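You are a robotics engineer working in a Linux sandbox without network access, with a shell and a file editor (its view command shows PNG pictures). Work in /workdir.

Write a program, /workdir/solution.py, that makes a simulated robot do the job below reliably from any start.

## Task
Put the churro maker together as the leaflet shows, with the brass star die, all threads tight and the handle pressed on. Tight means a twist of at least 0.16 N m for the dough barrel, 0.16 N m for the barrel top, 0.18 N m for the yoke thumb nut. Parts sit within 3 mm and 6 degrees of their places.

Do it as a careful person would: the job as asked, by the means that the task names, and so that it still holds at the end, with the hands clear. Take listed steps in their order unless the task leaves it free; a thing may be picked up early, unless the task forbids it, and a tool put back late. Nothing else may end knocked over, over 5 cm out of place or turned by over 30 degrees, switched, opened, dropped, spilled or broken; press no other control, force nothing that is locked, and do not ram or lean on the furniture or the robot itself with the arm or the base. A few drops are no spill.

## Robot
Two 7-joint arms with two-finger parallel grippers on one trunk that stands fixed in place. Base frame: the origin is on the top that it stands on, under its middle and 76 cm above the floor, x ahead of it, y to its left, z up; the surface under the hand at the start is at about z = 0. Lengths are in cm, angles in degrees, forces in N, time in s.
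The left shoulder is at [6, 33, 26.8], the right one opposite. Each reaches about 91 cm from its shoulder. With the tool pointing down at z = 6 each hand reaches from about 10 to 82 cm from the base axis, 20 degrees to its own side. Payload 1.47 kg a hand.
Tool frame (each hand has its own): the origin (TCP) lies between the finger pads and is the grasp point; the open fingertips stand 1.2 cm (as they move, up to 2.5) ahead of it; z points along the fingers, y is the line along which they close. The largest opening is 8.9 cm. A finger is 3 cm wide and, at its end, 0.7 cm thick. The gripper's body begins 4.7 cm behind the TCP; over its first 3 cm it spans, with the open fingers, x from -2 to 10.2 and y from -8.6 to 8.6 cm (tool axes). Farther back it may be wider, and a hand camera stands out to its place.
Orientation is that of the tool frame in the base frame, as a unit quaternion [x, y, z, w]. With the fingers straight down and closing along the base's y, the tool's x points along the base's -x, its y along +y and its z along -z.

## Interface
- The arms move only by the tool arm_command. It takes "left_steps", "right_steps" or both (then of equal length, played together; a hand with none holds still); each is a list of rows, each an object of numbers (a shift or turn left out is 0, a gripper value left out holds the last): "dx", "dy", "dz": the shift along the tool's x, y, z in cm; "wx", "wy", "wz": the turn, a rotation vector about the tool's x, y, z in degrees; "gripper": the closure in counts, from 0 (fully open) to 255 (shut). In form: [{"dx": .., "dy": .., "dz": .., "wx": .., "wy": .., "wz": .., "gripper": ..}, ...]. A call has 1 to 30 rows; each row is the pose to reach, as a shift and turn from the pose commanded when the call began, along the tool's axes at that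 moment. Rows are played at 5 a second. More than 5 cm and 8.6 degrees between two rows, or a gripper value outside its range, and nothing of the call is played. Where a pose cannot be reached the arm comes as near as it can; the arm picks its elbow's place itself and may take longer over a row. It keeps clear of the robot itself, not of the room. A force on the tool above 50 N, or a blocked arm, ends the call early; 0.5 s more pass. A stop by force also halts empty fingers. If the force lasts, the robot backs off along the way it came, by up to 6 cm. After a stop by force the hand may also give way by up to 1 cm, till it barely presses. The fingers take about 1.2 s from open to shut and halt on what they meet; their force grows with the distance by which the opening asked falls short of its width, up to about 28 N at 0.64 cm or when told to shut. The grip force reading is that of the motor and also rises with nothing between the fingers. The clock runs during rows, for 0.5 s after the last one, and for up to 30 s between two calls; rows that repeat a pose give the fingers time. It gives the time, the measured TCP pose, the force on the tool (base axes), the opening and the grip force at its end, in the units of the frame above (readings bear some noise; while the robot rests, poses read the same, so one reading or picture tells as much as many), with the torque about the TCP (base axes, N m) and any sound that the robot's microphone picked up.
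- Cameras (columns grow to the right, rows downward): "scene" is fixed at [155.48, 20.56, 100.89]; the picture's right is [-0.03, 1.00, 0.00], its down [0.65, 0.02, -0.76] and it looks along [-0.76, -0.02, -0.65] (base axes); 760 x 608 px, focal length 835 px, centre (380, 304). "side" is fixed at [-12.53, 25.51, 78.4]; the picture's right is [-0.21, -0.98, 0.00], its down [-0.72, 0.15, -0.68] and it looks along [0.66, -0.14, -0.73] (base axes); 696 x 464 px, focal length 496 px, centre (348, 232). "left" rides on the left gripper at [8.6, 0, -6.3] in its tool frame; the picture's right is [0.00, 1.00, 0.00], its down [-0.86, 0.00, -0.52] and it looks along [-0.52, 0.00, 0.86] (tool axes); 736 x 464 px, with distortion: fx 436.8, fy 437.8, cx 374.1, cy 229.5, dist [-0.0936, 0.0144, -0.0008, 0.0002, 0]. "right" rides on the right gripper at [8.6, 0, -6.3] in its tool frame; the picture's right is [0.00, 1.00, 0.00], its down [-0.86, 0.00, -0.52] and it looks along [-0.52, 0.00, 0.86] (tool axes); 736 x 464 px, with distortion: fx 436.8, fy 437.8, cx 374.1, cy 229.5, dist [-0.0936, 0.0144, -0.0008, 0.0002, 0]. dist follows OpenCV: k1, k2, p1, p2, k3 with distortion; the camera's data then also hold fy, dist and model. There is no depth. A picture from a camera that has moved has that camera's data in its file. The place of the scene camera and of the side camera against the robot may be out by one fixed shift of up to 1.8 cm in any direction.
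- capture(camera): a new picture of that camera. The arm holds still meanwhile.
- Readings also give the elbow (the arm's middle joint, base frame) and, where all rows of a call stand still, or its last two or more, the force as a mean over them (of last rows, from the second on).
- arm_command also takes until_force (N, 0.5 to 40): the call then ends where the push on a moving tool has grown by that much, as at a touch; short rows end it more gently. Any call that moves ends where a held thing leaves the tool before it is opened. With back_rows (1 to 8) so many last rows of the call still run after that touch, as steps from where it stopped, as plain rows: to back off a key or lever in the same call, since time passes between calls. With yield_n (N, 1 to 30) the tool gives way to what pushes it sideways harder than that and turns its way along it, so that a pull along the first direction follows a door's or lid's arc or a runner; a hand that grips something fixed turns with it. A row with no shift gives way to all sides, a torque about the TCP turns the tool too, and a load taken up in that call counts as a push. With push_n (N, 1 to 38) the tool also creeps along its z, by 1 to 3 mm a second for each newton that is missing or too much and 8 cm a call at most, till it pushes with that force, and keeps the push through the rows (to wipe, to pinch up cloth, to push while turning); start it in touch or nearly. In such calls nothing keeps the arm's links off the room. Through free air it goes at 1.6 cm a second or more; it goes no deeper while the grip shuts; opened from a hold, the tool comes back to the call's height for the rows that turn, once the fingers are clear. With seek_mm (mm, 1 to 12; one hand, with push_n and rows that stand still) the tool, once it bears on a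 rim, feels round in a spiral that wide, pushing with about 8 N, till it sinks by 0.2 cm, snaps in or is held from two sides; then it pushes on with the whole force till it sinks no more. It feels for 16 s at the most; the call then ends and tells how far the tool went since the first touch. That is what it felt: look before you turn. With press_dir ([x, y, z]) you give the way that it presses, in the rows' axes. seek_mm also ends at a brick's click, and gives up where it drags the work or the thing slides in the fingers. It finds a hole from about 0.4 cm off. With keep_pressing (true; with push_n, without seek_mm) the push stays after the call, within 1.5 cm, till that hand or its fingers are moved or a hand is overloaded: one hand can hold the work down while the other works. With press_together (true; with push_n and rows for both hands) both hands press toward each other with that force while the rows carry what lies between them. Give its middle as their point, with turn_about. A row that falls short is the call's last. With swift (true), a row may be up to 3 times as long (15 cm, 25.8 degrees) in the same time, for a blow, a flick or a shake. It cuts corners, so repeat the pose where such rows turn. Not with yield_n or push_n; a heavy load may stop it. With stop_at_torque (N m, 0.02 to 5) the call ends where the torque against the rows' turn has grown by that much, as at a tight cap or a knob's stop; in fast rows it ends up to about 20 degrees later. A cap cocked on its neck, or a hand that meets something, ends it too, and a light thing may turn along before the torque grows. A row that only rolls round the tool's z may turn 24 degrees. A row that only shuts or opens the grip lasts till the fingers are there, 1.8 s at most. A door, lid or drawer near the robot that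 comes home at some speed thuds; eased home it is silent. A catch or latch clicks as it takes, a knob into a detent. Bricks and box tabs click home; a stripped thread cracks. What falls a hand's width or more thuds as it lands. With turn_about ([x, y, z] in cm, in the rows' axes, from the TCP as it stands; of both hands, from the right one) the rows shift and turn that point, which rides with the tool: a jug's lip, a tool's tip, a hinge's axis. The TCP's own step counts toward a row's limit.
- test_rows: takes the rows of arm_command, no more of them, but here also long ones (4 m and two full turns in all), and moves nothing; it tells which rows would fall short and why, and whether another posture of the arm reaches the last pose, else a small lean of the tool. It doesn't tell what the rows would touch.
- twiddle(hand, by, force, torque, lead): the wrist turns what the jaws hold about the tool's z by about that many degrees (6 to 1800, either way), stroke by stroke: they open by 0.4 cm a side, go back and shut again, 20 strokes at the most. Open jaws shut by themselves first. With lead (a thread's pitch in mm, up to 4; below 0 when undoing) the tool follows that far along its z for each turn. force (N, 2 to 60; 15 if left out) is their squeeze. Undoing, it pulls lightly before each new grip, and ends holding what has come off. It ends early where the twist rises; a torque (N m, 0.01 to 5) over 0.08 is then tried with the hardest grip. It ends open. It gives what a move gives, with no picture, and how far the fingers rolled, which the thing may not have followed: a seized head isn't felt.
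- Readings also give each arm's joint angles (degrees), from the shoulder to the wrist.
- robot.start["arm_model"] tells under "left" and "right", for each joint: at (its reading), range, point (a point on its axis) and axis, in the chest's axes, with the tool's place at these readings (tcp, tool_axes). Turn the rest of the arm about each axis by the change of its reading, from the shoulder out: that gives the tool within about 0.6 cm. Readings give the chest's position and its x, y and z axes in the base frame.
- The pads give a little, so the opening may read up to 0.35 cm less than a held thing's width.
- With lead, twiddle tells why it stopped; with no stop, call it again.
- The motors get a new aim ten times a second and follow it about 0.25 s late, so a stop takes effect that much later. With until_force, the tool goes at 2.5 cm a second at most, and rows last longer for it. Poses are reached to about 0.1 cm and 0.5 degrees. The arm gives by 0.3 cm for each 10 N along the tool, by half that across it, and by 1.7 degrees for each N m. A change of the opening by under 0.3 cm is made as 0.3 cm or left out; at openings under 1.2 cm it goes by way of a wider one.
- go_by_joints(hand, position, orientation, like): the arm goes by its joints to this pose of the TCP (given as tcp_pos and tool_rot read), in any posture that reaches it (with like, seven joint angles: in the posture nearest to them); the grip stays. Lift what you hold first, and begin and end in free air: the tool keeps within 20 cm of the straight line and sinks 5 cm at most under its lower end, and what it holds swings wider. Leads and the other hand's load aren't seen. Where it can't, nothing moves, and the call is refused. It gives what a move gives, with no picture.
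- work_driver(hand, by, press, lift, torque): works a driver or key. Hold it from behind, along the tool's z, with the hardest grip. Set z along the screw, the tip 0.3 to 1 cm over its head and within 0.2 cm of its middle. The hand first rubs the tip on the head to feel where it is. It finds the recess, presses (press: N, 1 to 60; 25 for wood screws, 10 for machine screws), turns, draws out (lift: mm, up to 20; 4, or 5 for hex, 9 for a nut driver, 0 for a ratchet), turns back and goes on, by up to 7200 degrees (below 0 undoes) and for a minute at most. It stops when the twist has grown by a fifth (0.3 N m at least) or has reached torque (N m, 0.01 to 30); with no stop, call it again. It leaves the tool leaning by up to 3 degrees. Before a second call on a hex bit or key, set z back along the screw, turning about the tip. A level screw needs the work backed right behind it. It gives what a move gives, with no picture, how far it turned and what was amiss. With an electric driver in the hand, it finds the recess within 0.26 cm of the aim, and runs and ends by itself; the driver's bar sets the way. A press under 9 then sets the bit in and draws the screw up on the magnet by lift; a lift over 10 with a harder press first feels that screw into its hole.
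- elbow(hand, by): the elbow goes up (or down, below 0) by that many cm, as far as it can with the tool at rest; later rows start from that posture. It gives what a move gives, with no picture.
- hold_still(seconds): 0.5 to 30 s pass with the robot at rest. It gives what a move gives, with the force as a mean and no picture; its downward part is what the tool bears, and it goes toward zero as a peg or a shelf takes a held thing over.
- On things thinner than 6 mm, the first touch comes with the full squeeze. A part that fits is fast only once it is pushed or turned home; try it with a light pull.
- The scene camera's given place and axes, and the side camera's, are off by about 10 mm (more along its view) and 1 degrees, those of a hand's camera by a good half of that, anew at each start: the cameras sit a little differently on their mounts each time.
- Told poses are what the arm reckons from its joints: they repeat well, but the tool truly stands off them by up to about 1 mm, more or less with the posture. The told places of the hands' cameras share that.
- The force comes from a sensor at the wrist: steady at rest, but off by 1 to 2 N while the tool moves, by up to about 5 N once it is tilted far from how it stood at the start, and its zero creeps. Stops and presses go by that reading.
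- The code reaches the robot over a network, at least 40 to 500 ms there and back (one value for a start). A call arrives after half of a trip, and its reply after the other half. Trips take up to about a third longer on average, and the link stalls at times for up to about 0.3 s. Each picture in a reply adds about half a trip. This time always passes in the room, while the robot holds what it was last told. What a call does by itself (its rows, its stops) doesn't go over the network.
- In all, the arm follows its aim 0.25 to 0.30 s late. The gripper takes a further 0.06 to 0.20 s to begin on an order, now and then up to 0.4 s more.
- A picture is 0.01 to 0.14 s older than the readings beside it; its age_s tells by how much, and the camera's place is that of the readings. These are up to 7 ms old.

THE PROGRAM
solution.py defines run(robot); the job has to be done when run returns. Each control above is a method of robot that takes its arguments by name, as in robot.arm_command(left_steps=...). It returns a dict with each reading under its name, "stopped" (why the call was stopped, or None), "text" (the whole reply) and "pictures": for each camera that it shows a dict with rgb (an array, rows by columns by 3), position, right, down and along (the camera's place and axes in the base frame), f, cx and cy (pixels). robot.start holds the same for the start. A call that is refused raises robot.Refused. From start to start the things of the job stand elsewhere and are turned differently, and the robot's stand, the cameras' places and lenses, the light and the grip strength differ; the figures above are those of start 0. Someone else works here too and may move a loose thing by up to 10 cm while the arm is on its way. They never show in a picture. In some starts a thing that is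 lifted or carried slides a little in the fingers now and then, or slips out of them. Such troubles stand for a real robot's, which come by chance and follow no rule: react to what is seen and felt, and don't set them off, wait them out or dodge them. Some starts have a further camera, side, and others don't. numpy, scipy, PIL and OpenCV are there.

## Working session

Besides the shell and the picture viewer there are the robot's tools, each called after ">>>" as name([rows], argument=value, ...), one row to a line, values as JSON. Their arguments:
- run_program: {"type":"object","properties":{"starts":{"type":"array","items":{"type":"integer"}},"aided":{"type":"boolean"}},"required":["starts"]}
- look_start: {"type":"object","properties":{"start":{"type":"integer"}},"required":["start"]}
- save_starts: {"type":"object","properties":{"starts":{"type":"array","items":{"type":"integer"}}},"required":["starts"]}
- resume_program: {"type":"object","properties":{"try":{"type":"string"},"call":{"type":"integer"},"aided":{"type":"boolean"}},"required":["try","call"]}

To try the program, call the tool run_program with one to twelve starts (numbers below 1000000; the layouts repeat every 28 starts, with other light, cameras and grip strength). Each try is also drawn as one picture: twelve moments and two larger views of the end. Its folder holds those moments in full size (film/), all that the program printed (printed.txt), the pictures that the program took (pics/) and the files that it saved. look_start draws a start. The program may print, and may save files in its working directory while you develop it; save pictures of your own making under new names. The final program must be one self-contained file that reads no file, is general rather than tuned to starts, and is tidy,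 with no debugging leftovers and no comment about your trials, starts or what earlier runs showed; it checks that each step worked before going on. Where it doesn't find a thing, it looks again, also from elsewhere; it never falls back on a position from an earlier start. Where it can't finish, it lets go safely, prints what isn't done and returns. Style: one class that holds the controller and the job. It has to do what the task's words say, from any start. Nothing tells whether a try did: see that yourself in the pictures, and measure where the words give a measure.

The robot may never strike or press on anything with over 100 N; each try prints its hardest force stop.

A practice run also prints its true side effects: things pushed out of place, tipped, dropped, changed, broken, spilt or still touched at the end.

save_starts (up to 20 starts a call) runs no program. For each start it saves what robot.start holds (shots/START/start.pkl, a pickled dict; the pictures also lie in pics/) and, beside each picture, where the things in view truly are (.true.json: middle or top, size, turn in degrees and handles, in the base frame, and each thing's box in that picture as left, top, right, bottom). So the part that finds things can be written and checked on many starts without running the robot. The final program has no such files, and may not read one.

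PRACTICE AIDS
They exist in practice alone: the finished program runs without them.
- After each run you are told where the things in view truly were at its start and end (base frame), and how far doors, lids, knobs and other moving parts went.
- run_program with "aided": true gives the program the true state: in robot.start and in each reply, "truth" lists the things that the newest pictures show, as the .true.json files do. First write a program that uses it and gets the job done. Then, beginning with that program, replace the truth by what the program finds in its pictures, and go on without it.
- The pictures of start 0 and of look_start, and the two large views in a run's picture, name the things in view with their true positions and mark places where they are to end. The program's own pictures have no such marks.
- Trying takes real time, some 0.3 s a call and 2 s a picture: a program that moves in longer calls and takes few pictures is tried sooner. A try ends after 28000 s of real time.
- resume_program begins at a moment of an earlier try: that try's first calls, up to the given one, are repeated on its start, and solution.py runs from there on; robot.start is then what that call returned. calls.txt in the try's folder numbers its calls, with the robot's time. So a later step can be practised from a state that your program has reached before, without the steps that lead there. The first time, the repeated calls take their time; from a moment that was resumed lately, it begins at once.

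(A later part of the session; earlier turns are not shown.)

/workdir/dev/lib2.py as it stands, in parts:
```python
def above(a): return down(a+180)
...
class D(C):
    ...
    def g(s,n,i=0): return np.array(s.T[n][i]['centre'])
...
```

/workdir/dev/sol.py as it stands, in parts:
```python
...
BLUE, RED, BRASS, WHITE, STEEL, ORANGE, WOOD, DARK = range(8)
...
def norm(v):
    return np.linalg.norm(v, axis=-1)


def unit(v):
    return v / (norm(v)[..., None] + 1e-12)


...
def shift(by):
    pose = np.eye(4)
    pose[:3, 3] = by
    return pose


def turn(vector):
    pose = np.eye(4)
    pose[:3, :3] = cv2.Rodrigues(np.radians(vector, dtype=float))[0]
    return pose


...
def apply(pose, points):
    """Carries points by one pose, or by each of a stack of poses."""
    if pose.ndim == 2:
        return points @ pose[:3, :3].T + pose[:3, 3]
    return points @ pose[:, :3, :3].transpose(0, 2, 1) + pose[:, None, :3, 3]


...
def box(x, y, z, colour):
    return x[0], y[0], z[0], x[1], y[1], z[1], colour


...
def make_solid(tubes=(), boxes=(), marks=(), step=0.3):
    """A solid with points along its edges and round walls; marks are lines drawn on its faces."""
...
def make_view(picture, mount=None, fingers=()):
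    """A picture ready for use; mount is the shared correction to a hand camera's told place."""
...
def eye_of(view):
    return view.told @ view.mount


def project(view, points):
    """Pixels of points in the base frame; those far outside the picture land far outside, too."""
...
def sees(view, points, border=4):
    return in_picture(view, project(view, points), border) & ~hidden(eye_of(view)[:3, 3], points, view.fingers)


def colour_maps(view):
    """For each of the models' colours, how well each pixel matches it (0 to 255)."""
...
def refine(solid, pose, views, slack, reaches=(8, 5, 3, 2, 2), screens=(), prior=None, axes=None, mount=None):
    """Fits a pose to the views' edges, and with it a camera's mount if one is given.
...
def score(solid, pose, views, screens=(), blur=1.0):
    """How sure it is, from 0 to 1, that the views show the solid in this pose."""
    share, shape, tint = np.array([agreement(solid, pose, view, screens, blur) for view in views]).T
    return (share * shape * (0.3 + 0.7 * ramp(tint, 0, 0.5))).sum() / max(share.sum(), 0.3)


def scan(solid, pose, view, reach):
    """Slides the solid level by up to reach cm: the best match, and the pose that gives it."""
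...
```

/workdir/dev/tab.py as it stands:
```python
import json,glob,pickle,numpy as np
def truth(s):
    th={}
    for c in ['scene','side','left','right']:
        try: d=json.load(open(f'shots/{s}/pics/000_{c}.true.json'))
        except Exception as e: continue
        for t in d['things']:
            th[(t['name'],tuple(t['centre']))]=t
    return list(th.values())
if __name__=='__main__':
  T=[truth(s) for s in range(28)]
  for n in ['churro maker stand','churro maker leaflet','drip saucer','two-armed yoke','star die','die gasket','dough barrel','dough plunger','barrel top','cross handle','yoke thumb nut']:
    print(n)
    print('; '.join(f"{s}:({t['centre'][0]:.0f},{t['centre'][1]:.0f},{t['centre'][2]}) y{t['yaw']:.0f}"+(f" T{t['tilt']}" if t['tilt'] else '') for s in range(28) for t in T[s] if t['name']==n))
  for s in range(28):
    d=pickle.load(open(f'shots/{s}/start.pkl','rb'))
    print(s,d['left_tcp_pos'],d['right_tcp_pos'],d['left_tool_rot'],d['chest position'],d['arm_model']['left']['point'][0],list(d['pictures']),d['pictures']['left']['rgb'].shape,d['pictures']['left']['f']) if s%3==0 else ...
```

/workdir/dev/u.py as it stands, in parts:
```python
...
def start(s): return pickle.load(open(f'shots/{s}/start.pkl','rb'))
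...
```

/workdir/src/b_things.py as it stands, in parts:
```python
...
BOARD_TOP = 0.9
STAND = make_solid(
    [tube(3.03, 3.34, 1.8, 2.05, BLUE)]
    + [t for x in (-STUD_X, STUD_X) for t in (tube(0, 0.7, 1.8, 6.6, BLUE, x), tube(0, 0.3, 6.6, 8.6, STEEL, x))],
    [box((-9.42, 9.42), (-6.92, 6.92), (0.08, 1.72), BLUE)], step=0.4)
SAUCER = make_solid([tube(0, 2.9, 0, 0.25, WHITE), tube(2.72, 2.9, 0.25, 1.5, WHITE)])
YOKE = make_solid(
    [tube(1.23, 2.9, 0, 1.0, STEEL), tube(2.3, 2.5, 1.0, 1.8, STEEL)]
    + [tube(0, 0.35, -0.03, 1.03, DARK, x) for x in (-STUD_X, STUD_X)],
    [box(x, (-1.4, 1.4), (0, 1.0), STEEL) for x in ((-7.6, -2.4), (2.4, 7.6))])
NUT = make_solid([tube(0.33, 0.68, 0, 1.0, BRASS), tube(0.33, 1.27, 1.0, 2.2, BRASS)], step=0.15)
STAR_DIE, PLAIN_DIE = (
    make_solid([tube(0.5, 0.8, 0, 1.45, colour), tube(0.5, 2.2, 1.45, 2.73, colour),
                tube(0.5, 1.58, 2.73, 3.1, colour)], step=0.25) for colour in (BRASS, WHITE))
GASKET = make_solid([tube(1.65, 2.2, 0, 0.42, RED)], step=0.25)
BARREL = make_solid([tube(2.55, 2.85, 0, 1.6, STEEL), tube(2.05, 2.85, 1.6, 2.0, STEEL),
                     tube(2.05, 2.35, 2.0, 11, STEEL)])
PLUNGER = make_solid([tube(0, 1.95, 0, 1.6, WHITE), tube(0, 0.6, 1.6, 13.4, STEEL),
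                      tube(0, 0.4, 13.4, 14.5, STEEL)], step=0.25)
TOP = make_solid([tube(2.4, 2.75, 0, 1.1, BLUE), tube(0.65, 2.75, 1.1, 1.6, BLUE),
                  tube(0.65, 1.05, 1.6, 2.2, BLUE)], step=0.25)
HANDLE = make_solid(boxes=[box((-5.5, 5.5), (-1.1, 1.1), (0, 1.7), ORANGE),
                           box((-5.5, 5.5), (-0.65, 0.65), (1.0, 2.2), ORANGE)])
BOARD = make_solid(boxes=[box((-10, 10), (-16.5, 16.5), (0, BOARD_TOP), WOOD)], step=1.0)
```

View /workdir/v/a.png

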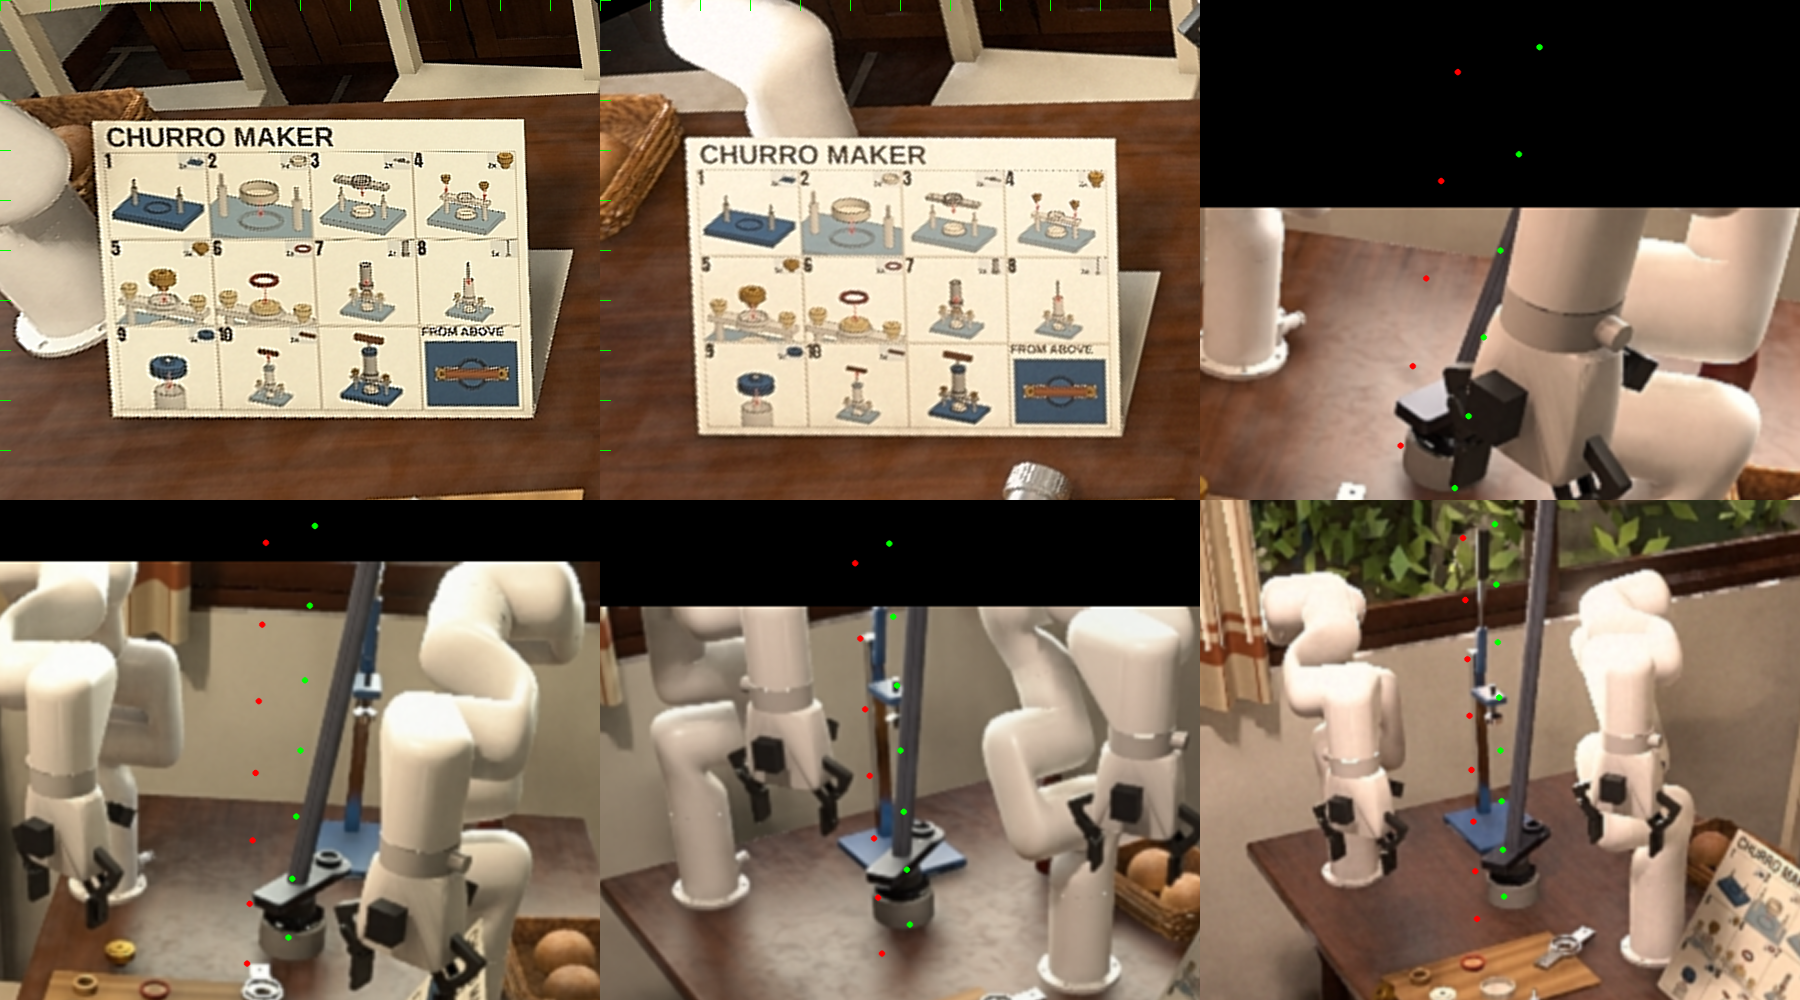

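```bash
cd /workdir && cat >> src/b_things.py <<'E'
LEAFLET = make_solid(boxes=[box((-21, 21), (0, 29.7), (-0.2, 0), WHITE),
                            box((10.3, 19.6), (1.2, 7.7), (0, 0.08), BLUE)], step=1.0)


def rests(*groups):
    """Turns in which a thing may lie: each group is a tilt, a range of headings and their step."""
    return [turn(a * Z) @ turn(tilt) for tilt, span, step in groups for a in range(0, span, step)]


def kind(name, solid, colour, spot, size, usual, unusual=()):
    """A kind of thing; it shows a patch of the colour, size cm in radius, about the point spot."""
    return Record(name=name, solid=solid, colour=colour, spot=np.array(spot, float), size=size,
                  usual=rests(*usual), unusual=rests(*unusual))


UPRIGHT, UPTURNED = (0 * X, 1, 1), (180 * X, 1, 1)
KINDS = {k.name: k for k in [
    kind("stand", STAND, BLUE, 1.7 * Z, 7.0, [(0 * X, 180, 10)]),
    kind("board", BOARD, WOOD, BOARD_TOP * Z, 10.0, [(0 * X, 180, 6)]),
    kind("leaflet", LEAFLET, WHITE, 12 * Y, 12.0, [(60 * X, 360, 8)]),
    kind("plain die", PLAIN_DIE, WHITE, 2.7 * Z, 2.2, [UPRIGHT], [(48 * X, 360, 30)]),
    kind("drip saucer", SAUCER, WHITE, 0.8 * Z, 2.9, [UPRIGHT], [UPTURNED, (25 * X, 360, 45), (90 * X, 360, 20)]),
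    kind("yoke", YOKE, STEEL, 1.0 * Z, 2.9, [(0 * X, 180, 6)], [(180 * X, 180, 6), (75 * X, 360, 10)]),
    kind("thumb nut", NUT, BRASS, 1.7 * Z, 1.3, [UPRIGHT, (66 * X, 360, 30), (90 * X, 360, 30), UPTURNED]),
    kind("star die", STAR_DIE, BRASS, 2.4 * Z, 2.2, [UPRIGHT, (48 * X, 360, 20)], [UPTURNED, (90 * X, 360, 20)]),
    kind("gasket", GASKET, RED, 0.4 * Z, 2.6, [UPRIGHT], [(25 * X, 360, 45)]),
    kind("barrel", BARREL, STEEL, 5.0 * Z, 3.0, [UPRIGHT, (93 * X, 360, 10)], [UPTURNED]),
    kind("plunger", PLUNGER, WHITE, 1.2 * Z, 1.9, [UPRIGHT, (97 * X, 360, 6)]),
    kind("barrel top", TOP, BLUE, 1.5 * Z, 2.8, [UPRIGHT, (15 * X, 360, 60), UPTURNED], [(90 * X, 360, 20)]),
    kind("handle", HANDLE, ORANGE, 1.8 * Z, 2.0, [(0 * X, 180, 6)], [(90 * X, 360, 8), (180 * X, 180, 8)]),
]}

E
cat > src/e_find.py <<'E'

def likely_places(kind, views, middle, span, floor, count):
    """Where, within span of middle, the views best show a patch of the kind's colour and size."""
    step = kind.size / 4
    ticks = np.arange(-span - 2 * kind.size, span + 2 * kind.size, step)
    grid = np.stack(np.meshgrid(middle[0] + ticks, middle[1] + ticks, floor), -1)[:, :, 0]
    grid[..., 2] += np.mean([apply(rest_pose(kind.solid, rest, 0 * Z), kind.spot)[2] for rest in kind.usual])
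    total, seen = np.zeros(grid.shape[:2], np.float32), np.full(grid.shape[:2], 0.2, np.float32)
    for view in views:
        shown = sees(view, grid.reshape(-1, 3)).reshape(seen.shape)
        total += shown * cv2.remap(colour_maps(view)[kind.colour], project(view, grid).astype(np.float32), None,
                                   cv2.INTER_LINEAR)
        seen += shown
    patch = cv2.GaussianBlur(total / seen, (0, 0), 2.6) - 0.9 * cv2.GaussianBlur(total / seen, (0, 0), 6)
    peaks = (patch == cv2.dilate(patch, np.ones((7, 7)))) & (patch > 3) & (norm((grid - middle)[..., :2]) < span)
    return grid[peaks][np.argsort(-patch[peaks])[:count]]


def rest_pose(solid, rest, ground):
    """The pose, turned by rest, in which the solid lies on the point ground with its centre above it."""
    centre = apply(rest, solid.centre)
    return shift(ground - [centre[0], centre[1], apply(rest, solid.cloud)[:, 2].min()]) @ rest


def best_views(views, point, radius, count):
    """The views that show the surroundings of a point whole, large and from above."""
    around = point + radius * np.array([0 * X, X, -X, Y, -Y])
    worth = []
    for view in views:
        sight = eye_of(view)[:3, 3] - point
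        worth.append(sees(view, around).mean() ** 3 * (1 + unit(sight)[2]) * view.focal[0] / norm(sight))
    return [views[i] for i in np.argsort(worth)[::-1][:count] if worth[i] > 0.3 * max(worth)]


def search(kind, views, middle, span, turns, slack, floor=BOARD_TOP, count=5, blur=1.0, screens=()):
    """Poses in which the views may show a thing of this kind, with their scores, the best first."""
    solid, found = kind.solid, []
    for place in likely_places(kind, views, middle, span, floor, count):
        chosen = best_views(views, place, solid.radius, 3)
        guesses = []
        for view, rest in product(chosen[:2 if len(turns) < 30 else 1], turns):
            pose = rest_pose(solid, rest, floor * Z)
            pose = shift((place - apply(pose, kind.spot)) * [1, 1, 0]) @ pose
            guesses.append(scan(solid, pose, view, 1.2 + 0.45 * solid.radius) + (view,))
        fits = []
        for _, pose, view in sorted(guesses, key=lambda guess: -guess[0])[:5]:
            pose = refine(solid, pose, [view], slack, (5, 3), screens)
            pose = refine(solid, pose, chosen, slack, (7, 5, 3), screens)
            fits.append((score(solid, pose, chosen, screens, 1.5 * blur), pose))
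        for _, pose in sorted(fits, key=lambda fit: -fit[0])[:2]:
            pose = refine(solid, pose, chosen, slack, (3, 2, 2), screens)
            found.append((score(solid, pose, chosen, screens, blur), pose))
    return sorted(found, key=lambda fit: -fit[0])

E
cat >> dev/u.py <<'E'
TN={'stand':'churro maker stand','leaflet':'churro maker leaflet','plain die':'plain die','drip saucer':'drip saucer','yoke':'two-armed yoke','thumb nut':'yoke thumb nut','star die':'star die','gasket':'die gasket','barrel':'dough barrel','plunger':'dough plunger','barrel top':'barrel top','handle':'cross handle','board':' board'}
def near_truth(T,name,pose):
    c=apply(pose,KINDS[name].solid.centre); L=[t for t in T if t['name'].endswith(TN[name])]
    if not L: return None,np.full(3,np.nan)
    t=min(L,key=lambda t:norm(c-t['centre'])); return t,c-t['centre']
E
cat > /tmp/t.py <<'E'
import sys; sys.path.insert(0,'/workdir/dev')
from u import *
for s in range(28):
    d=start(s); T=truth(s); v=make_view(d['pictures']['scene']); out=f'{s}: '
    for n in('stand','board','leaflet'):
        t0=time.time(); k=KINDS[n]; F=search(k,[v],np.array([45,15,0]),65,k.usual,[2,2,.05,.3,.3,10],0.,4,1.5)
        G=[]
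        for f in F:
            if all(norm(f[1][:3,3]-g[1][:3,3])>10 for g in G): G.append(f)
        out+=f' | {n} {time.time()-t0:.1f}s '+' '.join(f'{a:.2f}/{norm(near_truth(T,n,p)[1]):.1f}' for a,p in G[:3 if n=='board' else 2])
    print(out)
E
python3 /tmp/t.py
```

```text
0:  | stand 0.4s 0.82/1.1 0.22/40.5 | board 0.2s 0.68/1.5 0.51/0.7 0.15/45.8 | leaflet 0.3s 0.46/1.7 0.29/83.5
1:  | stand 0.3s 0.82/2.2 0.22/38.2 | board 0.2s 0.76/50.9 0.75/2.6 0.40/42.3 | leaflet 0.3s 0.73/2.9 0.24/94.6
2:  | stand 0.3s 0.74/1.4 0.20/55.2 | board 0.2s 0.67/2.2 0.55/52.9 0.39/30.6 | leaflet 0.3s 0.65/1.6 0.19/81.7
3:  | stand 0.3s 0.84/4.4 0.21/24.3 | board 0.2s 0.75/5.0 0.58/3.3 0.55/29.4 | leaflet 0.3s 0.54/4.1 0.42/34.4
4:  | stand 0.3s 0.76/1.5 0.20/45.8 | board 0.2s 0.73/2.1 0.55/51.8 0.26/42.5 | leaflet 0.3s 0.62/1.0 0.36/21.2
5:  | stand 0.3s 0.81/1.0 0.23/30.4 | board 0.2s 0.77/1.2 0.72/51.3 0.20/50.7 | leaflet 0.3s 0.69/3.0 0.27/63.8
6:  | stand 0.3s 0.71/2.9 0.22/46.6 | board 0.2s 0.62/3.4 0.57/2.5 0.25/46.2 | leaflet 0.3s 0.82/4.9 0.36/77.6
7:  | stand 0.3s 0.81/2.4 0.40/40.1 | board 0.2s 0.90/54.4 0.71/3.0 0.25/31.3 | leaflet 0.2s 0.65/2.1 0.24/77.0
8:  | stand 0.3s 0.77/0.9 0.22/37.3 | board 0.2s 0.77/0.9 0.46/1.1 0.30/23.9 | leaflet 0.3s 0.26/60.2 0.26/48.7
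9:  | stand 0.3s 0.81/1.0 0.24/36.0 | board 0.2s 0.70/1.2 0.62/1.0 0.15/48.5 | leaflet 0.2s 0.60/2.5 0.24/74.7
10:  | stand 0.3s 0.80/2.0 0.29/39.6 | board 0.2s 0.77/1.9 0.66/2.3 0.13/56.4 | leaflet 0.2s 0.35/3.2 0.20/80.8
11:  | stand 0.3s 0.70/2.6 0.18/36.0 | board 0.2s 0.63/3.6 0.63/50.2 0.50/62.6 | leaflet 0.2s 0.48/3.2 0.32/60.4
12:  | stand 0.3s 0.84/1.6 0.23/34.7 | board 0.2s 0.70/2.0 0.67/1.2 0.17/50.7 | leaflet 0.2s 0.61/2.3 0.25/82.8
13:  | stand 0.2s 0.75/5.4 0.22/30.1 | board 0.1s 0.70/5.4 0.66/4.9 | leaflet 0.2s 0.36/16.0 0.17/6.0
14:  | stand 0.3s 0.85/1.0 0.18/33.3 | board 0.2s 0.85/1.5 0.72/1.0 0.41/32.4 | leaflet 0.3s 0.83/1.9 0.47/85.5
15:  | stand 0.3s 0.75/1.1 0.19/40.5 | board 0.2s 0.78/1.2 0.74/1.2 0.49/32.2 | leaflet 0.3s 0.57/2.5 0.21/32.9
16:  | stand 0.3s 0.65/2.1 0.22/40.3 | board 0.2s 0.74/53.1 0.68/2.2 0.45/34.6 | leaflet 0.2s 0.92/4.3 0.35/83.6
17:  | stand 0.3s 0.80/2.1 0.27/44.9 | board 0.2s 0.74/2.7 0.62/50.7 | leaflet 0.3s 0.66/3.8 0.21/76.2
18:  | stand 0.2s 0.71/3.0 0.28/31.3 | board 0.2s 0.57/5.5 0.55/2.6 0.26/64.3 | leaflet 0.3s 0.27/11.6 0.14/62.2
19:  | stand 0.3s 0.30/4.2 0.23/38.9 | board 0.1s 0.80/4.4 0.26/47.9 | leaflet 0.3s 0.50/5.4 0.37/56.0
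20:  | stand 0.3s 0.82/1.4 0.22/32.5 | board 0.2s 0.84/1.7 0.77/1.5 0.21/59.9 | leaflet 0.3s 0.41/110.4 0.34/14.9
21:  | stand 0.3s 0.76/2.7 0.18/34.3 | board 0.2s 0.70/4.2 0.60/2.3 0.49/33.4 | leaflet 0.3s 0.43/4.9 0.22/71.6
22:  | stand 0.3s 0.82/2.5 0.34/40.9 | board 0.2s 0.74/2.7 0.69/2.5 0.21/62.7 | leaflet 0.2s 0.32/1.2 0.32/72.6
23:  | stand 0.2s 0.76/2.7 0.20/27.4 | board 0.2s 0.68/2.4 0.57/3.5 0.52/37.2 | leaflet 0.2s 0.22/89.3 0.19/97.4
24:  | stand 0.3s 0.77/3.0 0.22/21.9 | board 0.2s 0.72/3.8 0.71/2.5 0.19/38.6 | leaflet 0.3s 0.37/10.1 0.34/4.0
25:  | stand 0.3s 0.84/1.9 0.28/59.6 | board 0.2s 0.83/1.8 0.77/2.1 0.20/60.6 | leaflet 0.3s 0.69/1.0 0.39/77.7
26:  | stand 0.3s 0.83/2.7 0.38/39.6 | board 0.2s 0.75/2.6 0.74/3.1 0.19/55.7 | leaflet 0.3s 0.50/1.9 0.32/77.1
27:  | stand 0.3s 0.79/5.5 0.21/38.5 | board 0.2s 0.67/5.7 0.54/5.1 0.23/44.9 | leaflet 0.3s 0.82/6.7 0.48/90.7
```

```bash
cd /workdir && cat runs/008_start13/pics/011_left.json | head -c 900; echo; grep -h "stopped" runs/008_start13/log.txt runs/008_start39/log.txt | sed 's/.*stopped/stopped/' | sort | uniq -c; grep -h -o "stopped[^/]*" runs/00[67]*/printed.txt | sort | uniq -c | head -20; head -12 runs/008_start39/calls.txt; python3 -c "
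import pickle;d=pickle.load(open('shots/3/start.pkl','rb'));print(d.keys());print({k:v for k,v in d['pictures']['left'].items() if k!='rgb'});print({k:v for k,v in d['pictures']['scene'].items() if k!='rgb'})
import numpy as np
from scipy.spatial.transform import Rotation as R
for s in range(6):
  d=pickle.load(open(f'shots/{s}/start.pkl','rb'));p=d['pictures']['left'];M=R.from_quat(d['left_tool_rot']).as_matrix();print((M.T@(p['position']-d['left_tcp_pos'])).round(2),(M.T@p['along']).round(3),p['f'])
"
```

```text
{"position": [49.76, 34.67, 17.95], "right": [0.3098, -0.9508, 0.0002], "down": [-0.8126, -0.2646, 0.5192], "along": [-0.4936, -0.1609, -0.8546], "f": 436.8, "cx": 374.1, "cy": 229.5, "fy": 437.8, "dist": [-0.0936, 0.0144, -0.0008, 0.0002, 0], "model": "radial", "age_s": 0.05}
      1 stopped in row 1 (left hand): the arm was blocked (upper arm on something outside); the commanded pose is now the measured one
      1 stopped in row 11 (left hand): the force on the tool changed by as much as was asked; the commanded pose now lies on the row's line, as far along as the tool got
      1 stopped in row 15 (left hand): the force on the tool changed by as much as was asked; the commanded pose now lies on the row's line, as far along as the tool got
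      1 stopped in row 18 (left hand): the force on the tool changed by as much as was asked; the commanded pose now lies on the row's line, as far along as the tool got
      1 stopped in row 4 (left hand): the force on the tool changed by as much as was asked; the commanded pose now lies on the row's line, as far along as the tool got
      1 stopped in row 5 (left hand): the force on the tool changed by as much as was asked; the commanded pose now lies on the row's line, as far along as the tool got
      3 stopped in row 7 (left hand): the force on the tool changed by as much as was asked; the commanded pose now lies on the row's line, as far along as the tool got
      1 stopped in row 8 (left hand): the force on the tool changed by as much as was asked; the commanded pose now lies on the row's line, as far along as the tool got
      1 stopped in row 8 (left hand): the torque grew by the amount asked; the commanded pose is now the measured one
      2 stopped in row 9 (left hand): the force on the tool changed by as much as was asked; the commanded pose now lies on the row's line, as far along as the tool got
      2 stopped: the twist at the wrist rose to the torque asked for
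      1 stopped (left hand): the held thing left the tool; the commanded pose is now the measured one 183.2
      1 stopped in row 12 (left hand): the force on the tool changed by as much as was asked; the commanded pose now lies on the row's line, as far along as the tool got [51.01, 26.07, 8.92] F [-0.2, -0.1, 0.4] T [0.03, -0.01, 0.01] w 5.8 27.4 t 70.8 | stopped in row 12 (left hand): the force on the tool changed by as much as was asked; the commanded pose now lies on the row's line, as far along as the tool got
      1 stopped in row 2 (left hand): the held thing left the tool; the commanded pose is now the measured one
      1 stopped in row 3 (left hand): it sank and bears again, or is held from two sides; the commanded pose is now the measured one
      1 stopped in row 3 (left hand): it sank and bears again, or is held from two sides; the commanded pose is now the measured one [55.16, 30.43, 11.46] F [0.4, 0.7, 0.7] T [0.0, -0.03, 0.03] w 2.55 27.3 t 122.5 | the left tool went since the first touch: [-0.19, -0.04, -0.49] 
      1 stopped in row 3 (left hand): the held thing left the tool; the commanded pose is now the measured one
      1 stopped in row 4 (left hand): the force on the tool changed by as much as was asked; the commanded pose now lies on the row's line, as far along as the tool got [55.32, 30.48, 11.94] F [-1.0, 0.1, 0.0] T [-0.01, -0.03, 0.01] w 2.6 27.4 t 114.5 | stopped in row 4 (left hand): the force on the tool changed by as much as was asked; the commanded pose now lies on the row's line, as far along as the tool got
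      1 stopped in row 4 (left hand): the held thing left the tool; the commanded pose is now the measured one
      1 stopped in row 7 (left hand): the force on the tool changed by as much as was asked; the commanded pose now lies on the row's line, as far along as the tool got [51.08, 26.11, 4.25] F [-0.5, -0.1, 0.3] T [0.01, -0.07, 0.0] w 0.0 17.1 t 42.1 | stopped in row 7 (left hand): the force on the tool changed by as much as was asked; the commanded pose now lies on the row's line, as far along as the tool got
      1 stopped in row 8 (left hand): the force on the tool changed by as much as was asked; the commanded pose now lies on the row's line, as far along as the tool got
      1 stopped in row 8 (left hand): the held thing left the tool; the commanded pose is now the measured one
      1 stopped in row 9 (left hand): the held thing left the tool; the commanded pose is now the measured one
      1 stopped: the grip shut on nothing
      1 stopped: the jaws are shut, and hold nothing
      1 stopped: the twist at the wrist rose to the torque asked for
1 3.4 s go_by_joints
2 6.4 s go_by_joints
3 6.7 s capture
4 9.7 s arm_command
5 12.1 s arm_command
6 14.4 s arm_command
7 17.3 s go_by_joints
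8 19.8 s arm_command
9 20.1 s capture
10 21.9 s arm_command
11 23.3 s arm_command
12 25.2 s arm_command
dict_keys(['stopped', 'text', 'clock', 'left_tcp_pos', 'left_tool_rot', 'left_contact_force', 'left_torque', 'left_opening', 'left_finger_force', 'left_joint angles', 'left_elbow', 'right_tcp_pos', 'right_tool_rot', 'right_contact_force', 'right_torque', 'right_opening', 'right_finger_force', 'right_joint angles', 'right_elbow', 'chest position', 'chest axes', 'pictures', 'arm_model'])
{'position': array([36.53, 46.19, 38.47]), 'right': array([-3.0e-04,  1.0e+00,  2.9e-03]), 'down': array([ 0.8556, -0.0012,  0.5176]), 'along': array([ 0.5176,  0.0026, -0.8556]), 'f': 436.8, 'cx': 374.1, 'cy': 229.5, 'fy': 437.8, 'dist': array([-0.0936,  0.0144, -0.0008,  0.0002,  0.    ]), 'model': 'radial', 'age_s': 0.026}
{'position': array([118.3 ,  40.19,  67.43]), 'right': array([-0.3045,  0.9525,  0.    ]), 'down': array([ 0.633 ,  0.2024, -0.7472]), 'along': array([-0.7118, -0.2275, -0.6646]), 'f': 606.8, 'cx': 380.0, 'cy': 304.0, 'age_s': 0.044}
[ 8.61  0.07 -6.36] [-0.517 -0.001  0.856] 436.8
[ 8.61  0.11 -6.35] [-0.517  0.     0.856] 436.8
[ 8.59  0.07 -6.34] [-0.518  0.     0.856] 436.8
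[ 8.58  0.08 -6.35] [-0.516 -0.001  0.857] 436.8
[ 8.57  0.07 -6.37] [-0.516 -0.001  0.857] 436.8
[ 8.59  0.05 -6.3 ] [-0.514  0.002  0.858] 436.8
```

```bash
cd /workdir && python3 -c "
import pickle,numpy as np
np.set_printoptions(precision=2,suppress=True,linewidth=200)
for r in ['005_start0','008_start39']:
  P=pickle.load(open(f'runs/{r}/pics.pkl','rb'))
  print(np.array([p['tcp'][1].T@(p['position']-p['tcp'][0]) for p in P]).T)
"
```

```text
[[ 8.54  8.58  8.58  8.6   8.61  8.52  8.55  8.53  8.58  8.53  8.56  8.57  8.48  8.54  8.54  8.55  8.55  8.62  8.55  8.63  8.61  8.59  8.72  8.61  8.5   8.6   8.59  8.61  8.62  8.69]
 [-0.1  -0.09 -0.13 -0.09 -0.11 -0.12 -0.07 -0.11 -0.12 -0.05 -0.12 -0.12 -0.14 -0.1  -0.1  -0.07 -0.11 -0.14 -0.09  0.08  0.07  0.01  0.43  0.11  0.08  0.06  0.08  0.1   0.08  0.23]
 [-6.36 -6.32 -6.28 -6.31 -6.31 -6.31 -6.3  -6.34 -6.32 -6.33 -6.29 -6.33 -6.36 -6.3  -6.28 -6.3  -6.29 -6.3  -6.36 -6.31 -6.31 -6.37 -6.32 -6.35 -6.28 -6.31 -6.35 -6.34 -6.31 -6.36]]
[[ 8.58  8.62  8.57  8.59  8.58  8.58  8.6   8.59  8.61  8.59  8.61  8.61  8.58  8.58  8.59  8.57  8.6   8.61  8.61  8.58  8.59  8.58  8.58  8.6   8.59  8.6   8.58  8.58  8.6   8.58]
 [ 0.08  0.07  0.08  0.09  0.06  0.06  0.08  0.05  0.09  0.06  0.11  0.08  0.07  0.07  0.12  0.05  0.1   0.07  0.08  0.07  0.11  0.09  0.06  0.12  0.07  0.05  0.06  0.06  0.04  0.12]
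 [-6.33 -6.36 -6.36 -6.34 -6.35 -6.33 -6.32 -6.33 -6.35 -6.34 -6.33 -6.34 -6.31 -6.31 -6.33 -6.25 -6.32 -6.37 -6.35 -6.33 -6.34 -6.32 -6.34 -6.33 -6.34 -6.32 -6.37 -6.36 -6.36 -6.34]]
```

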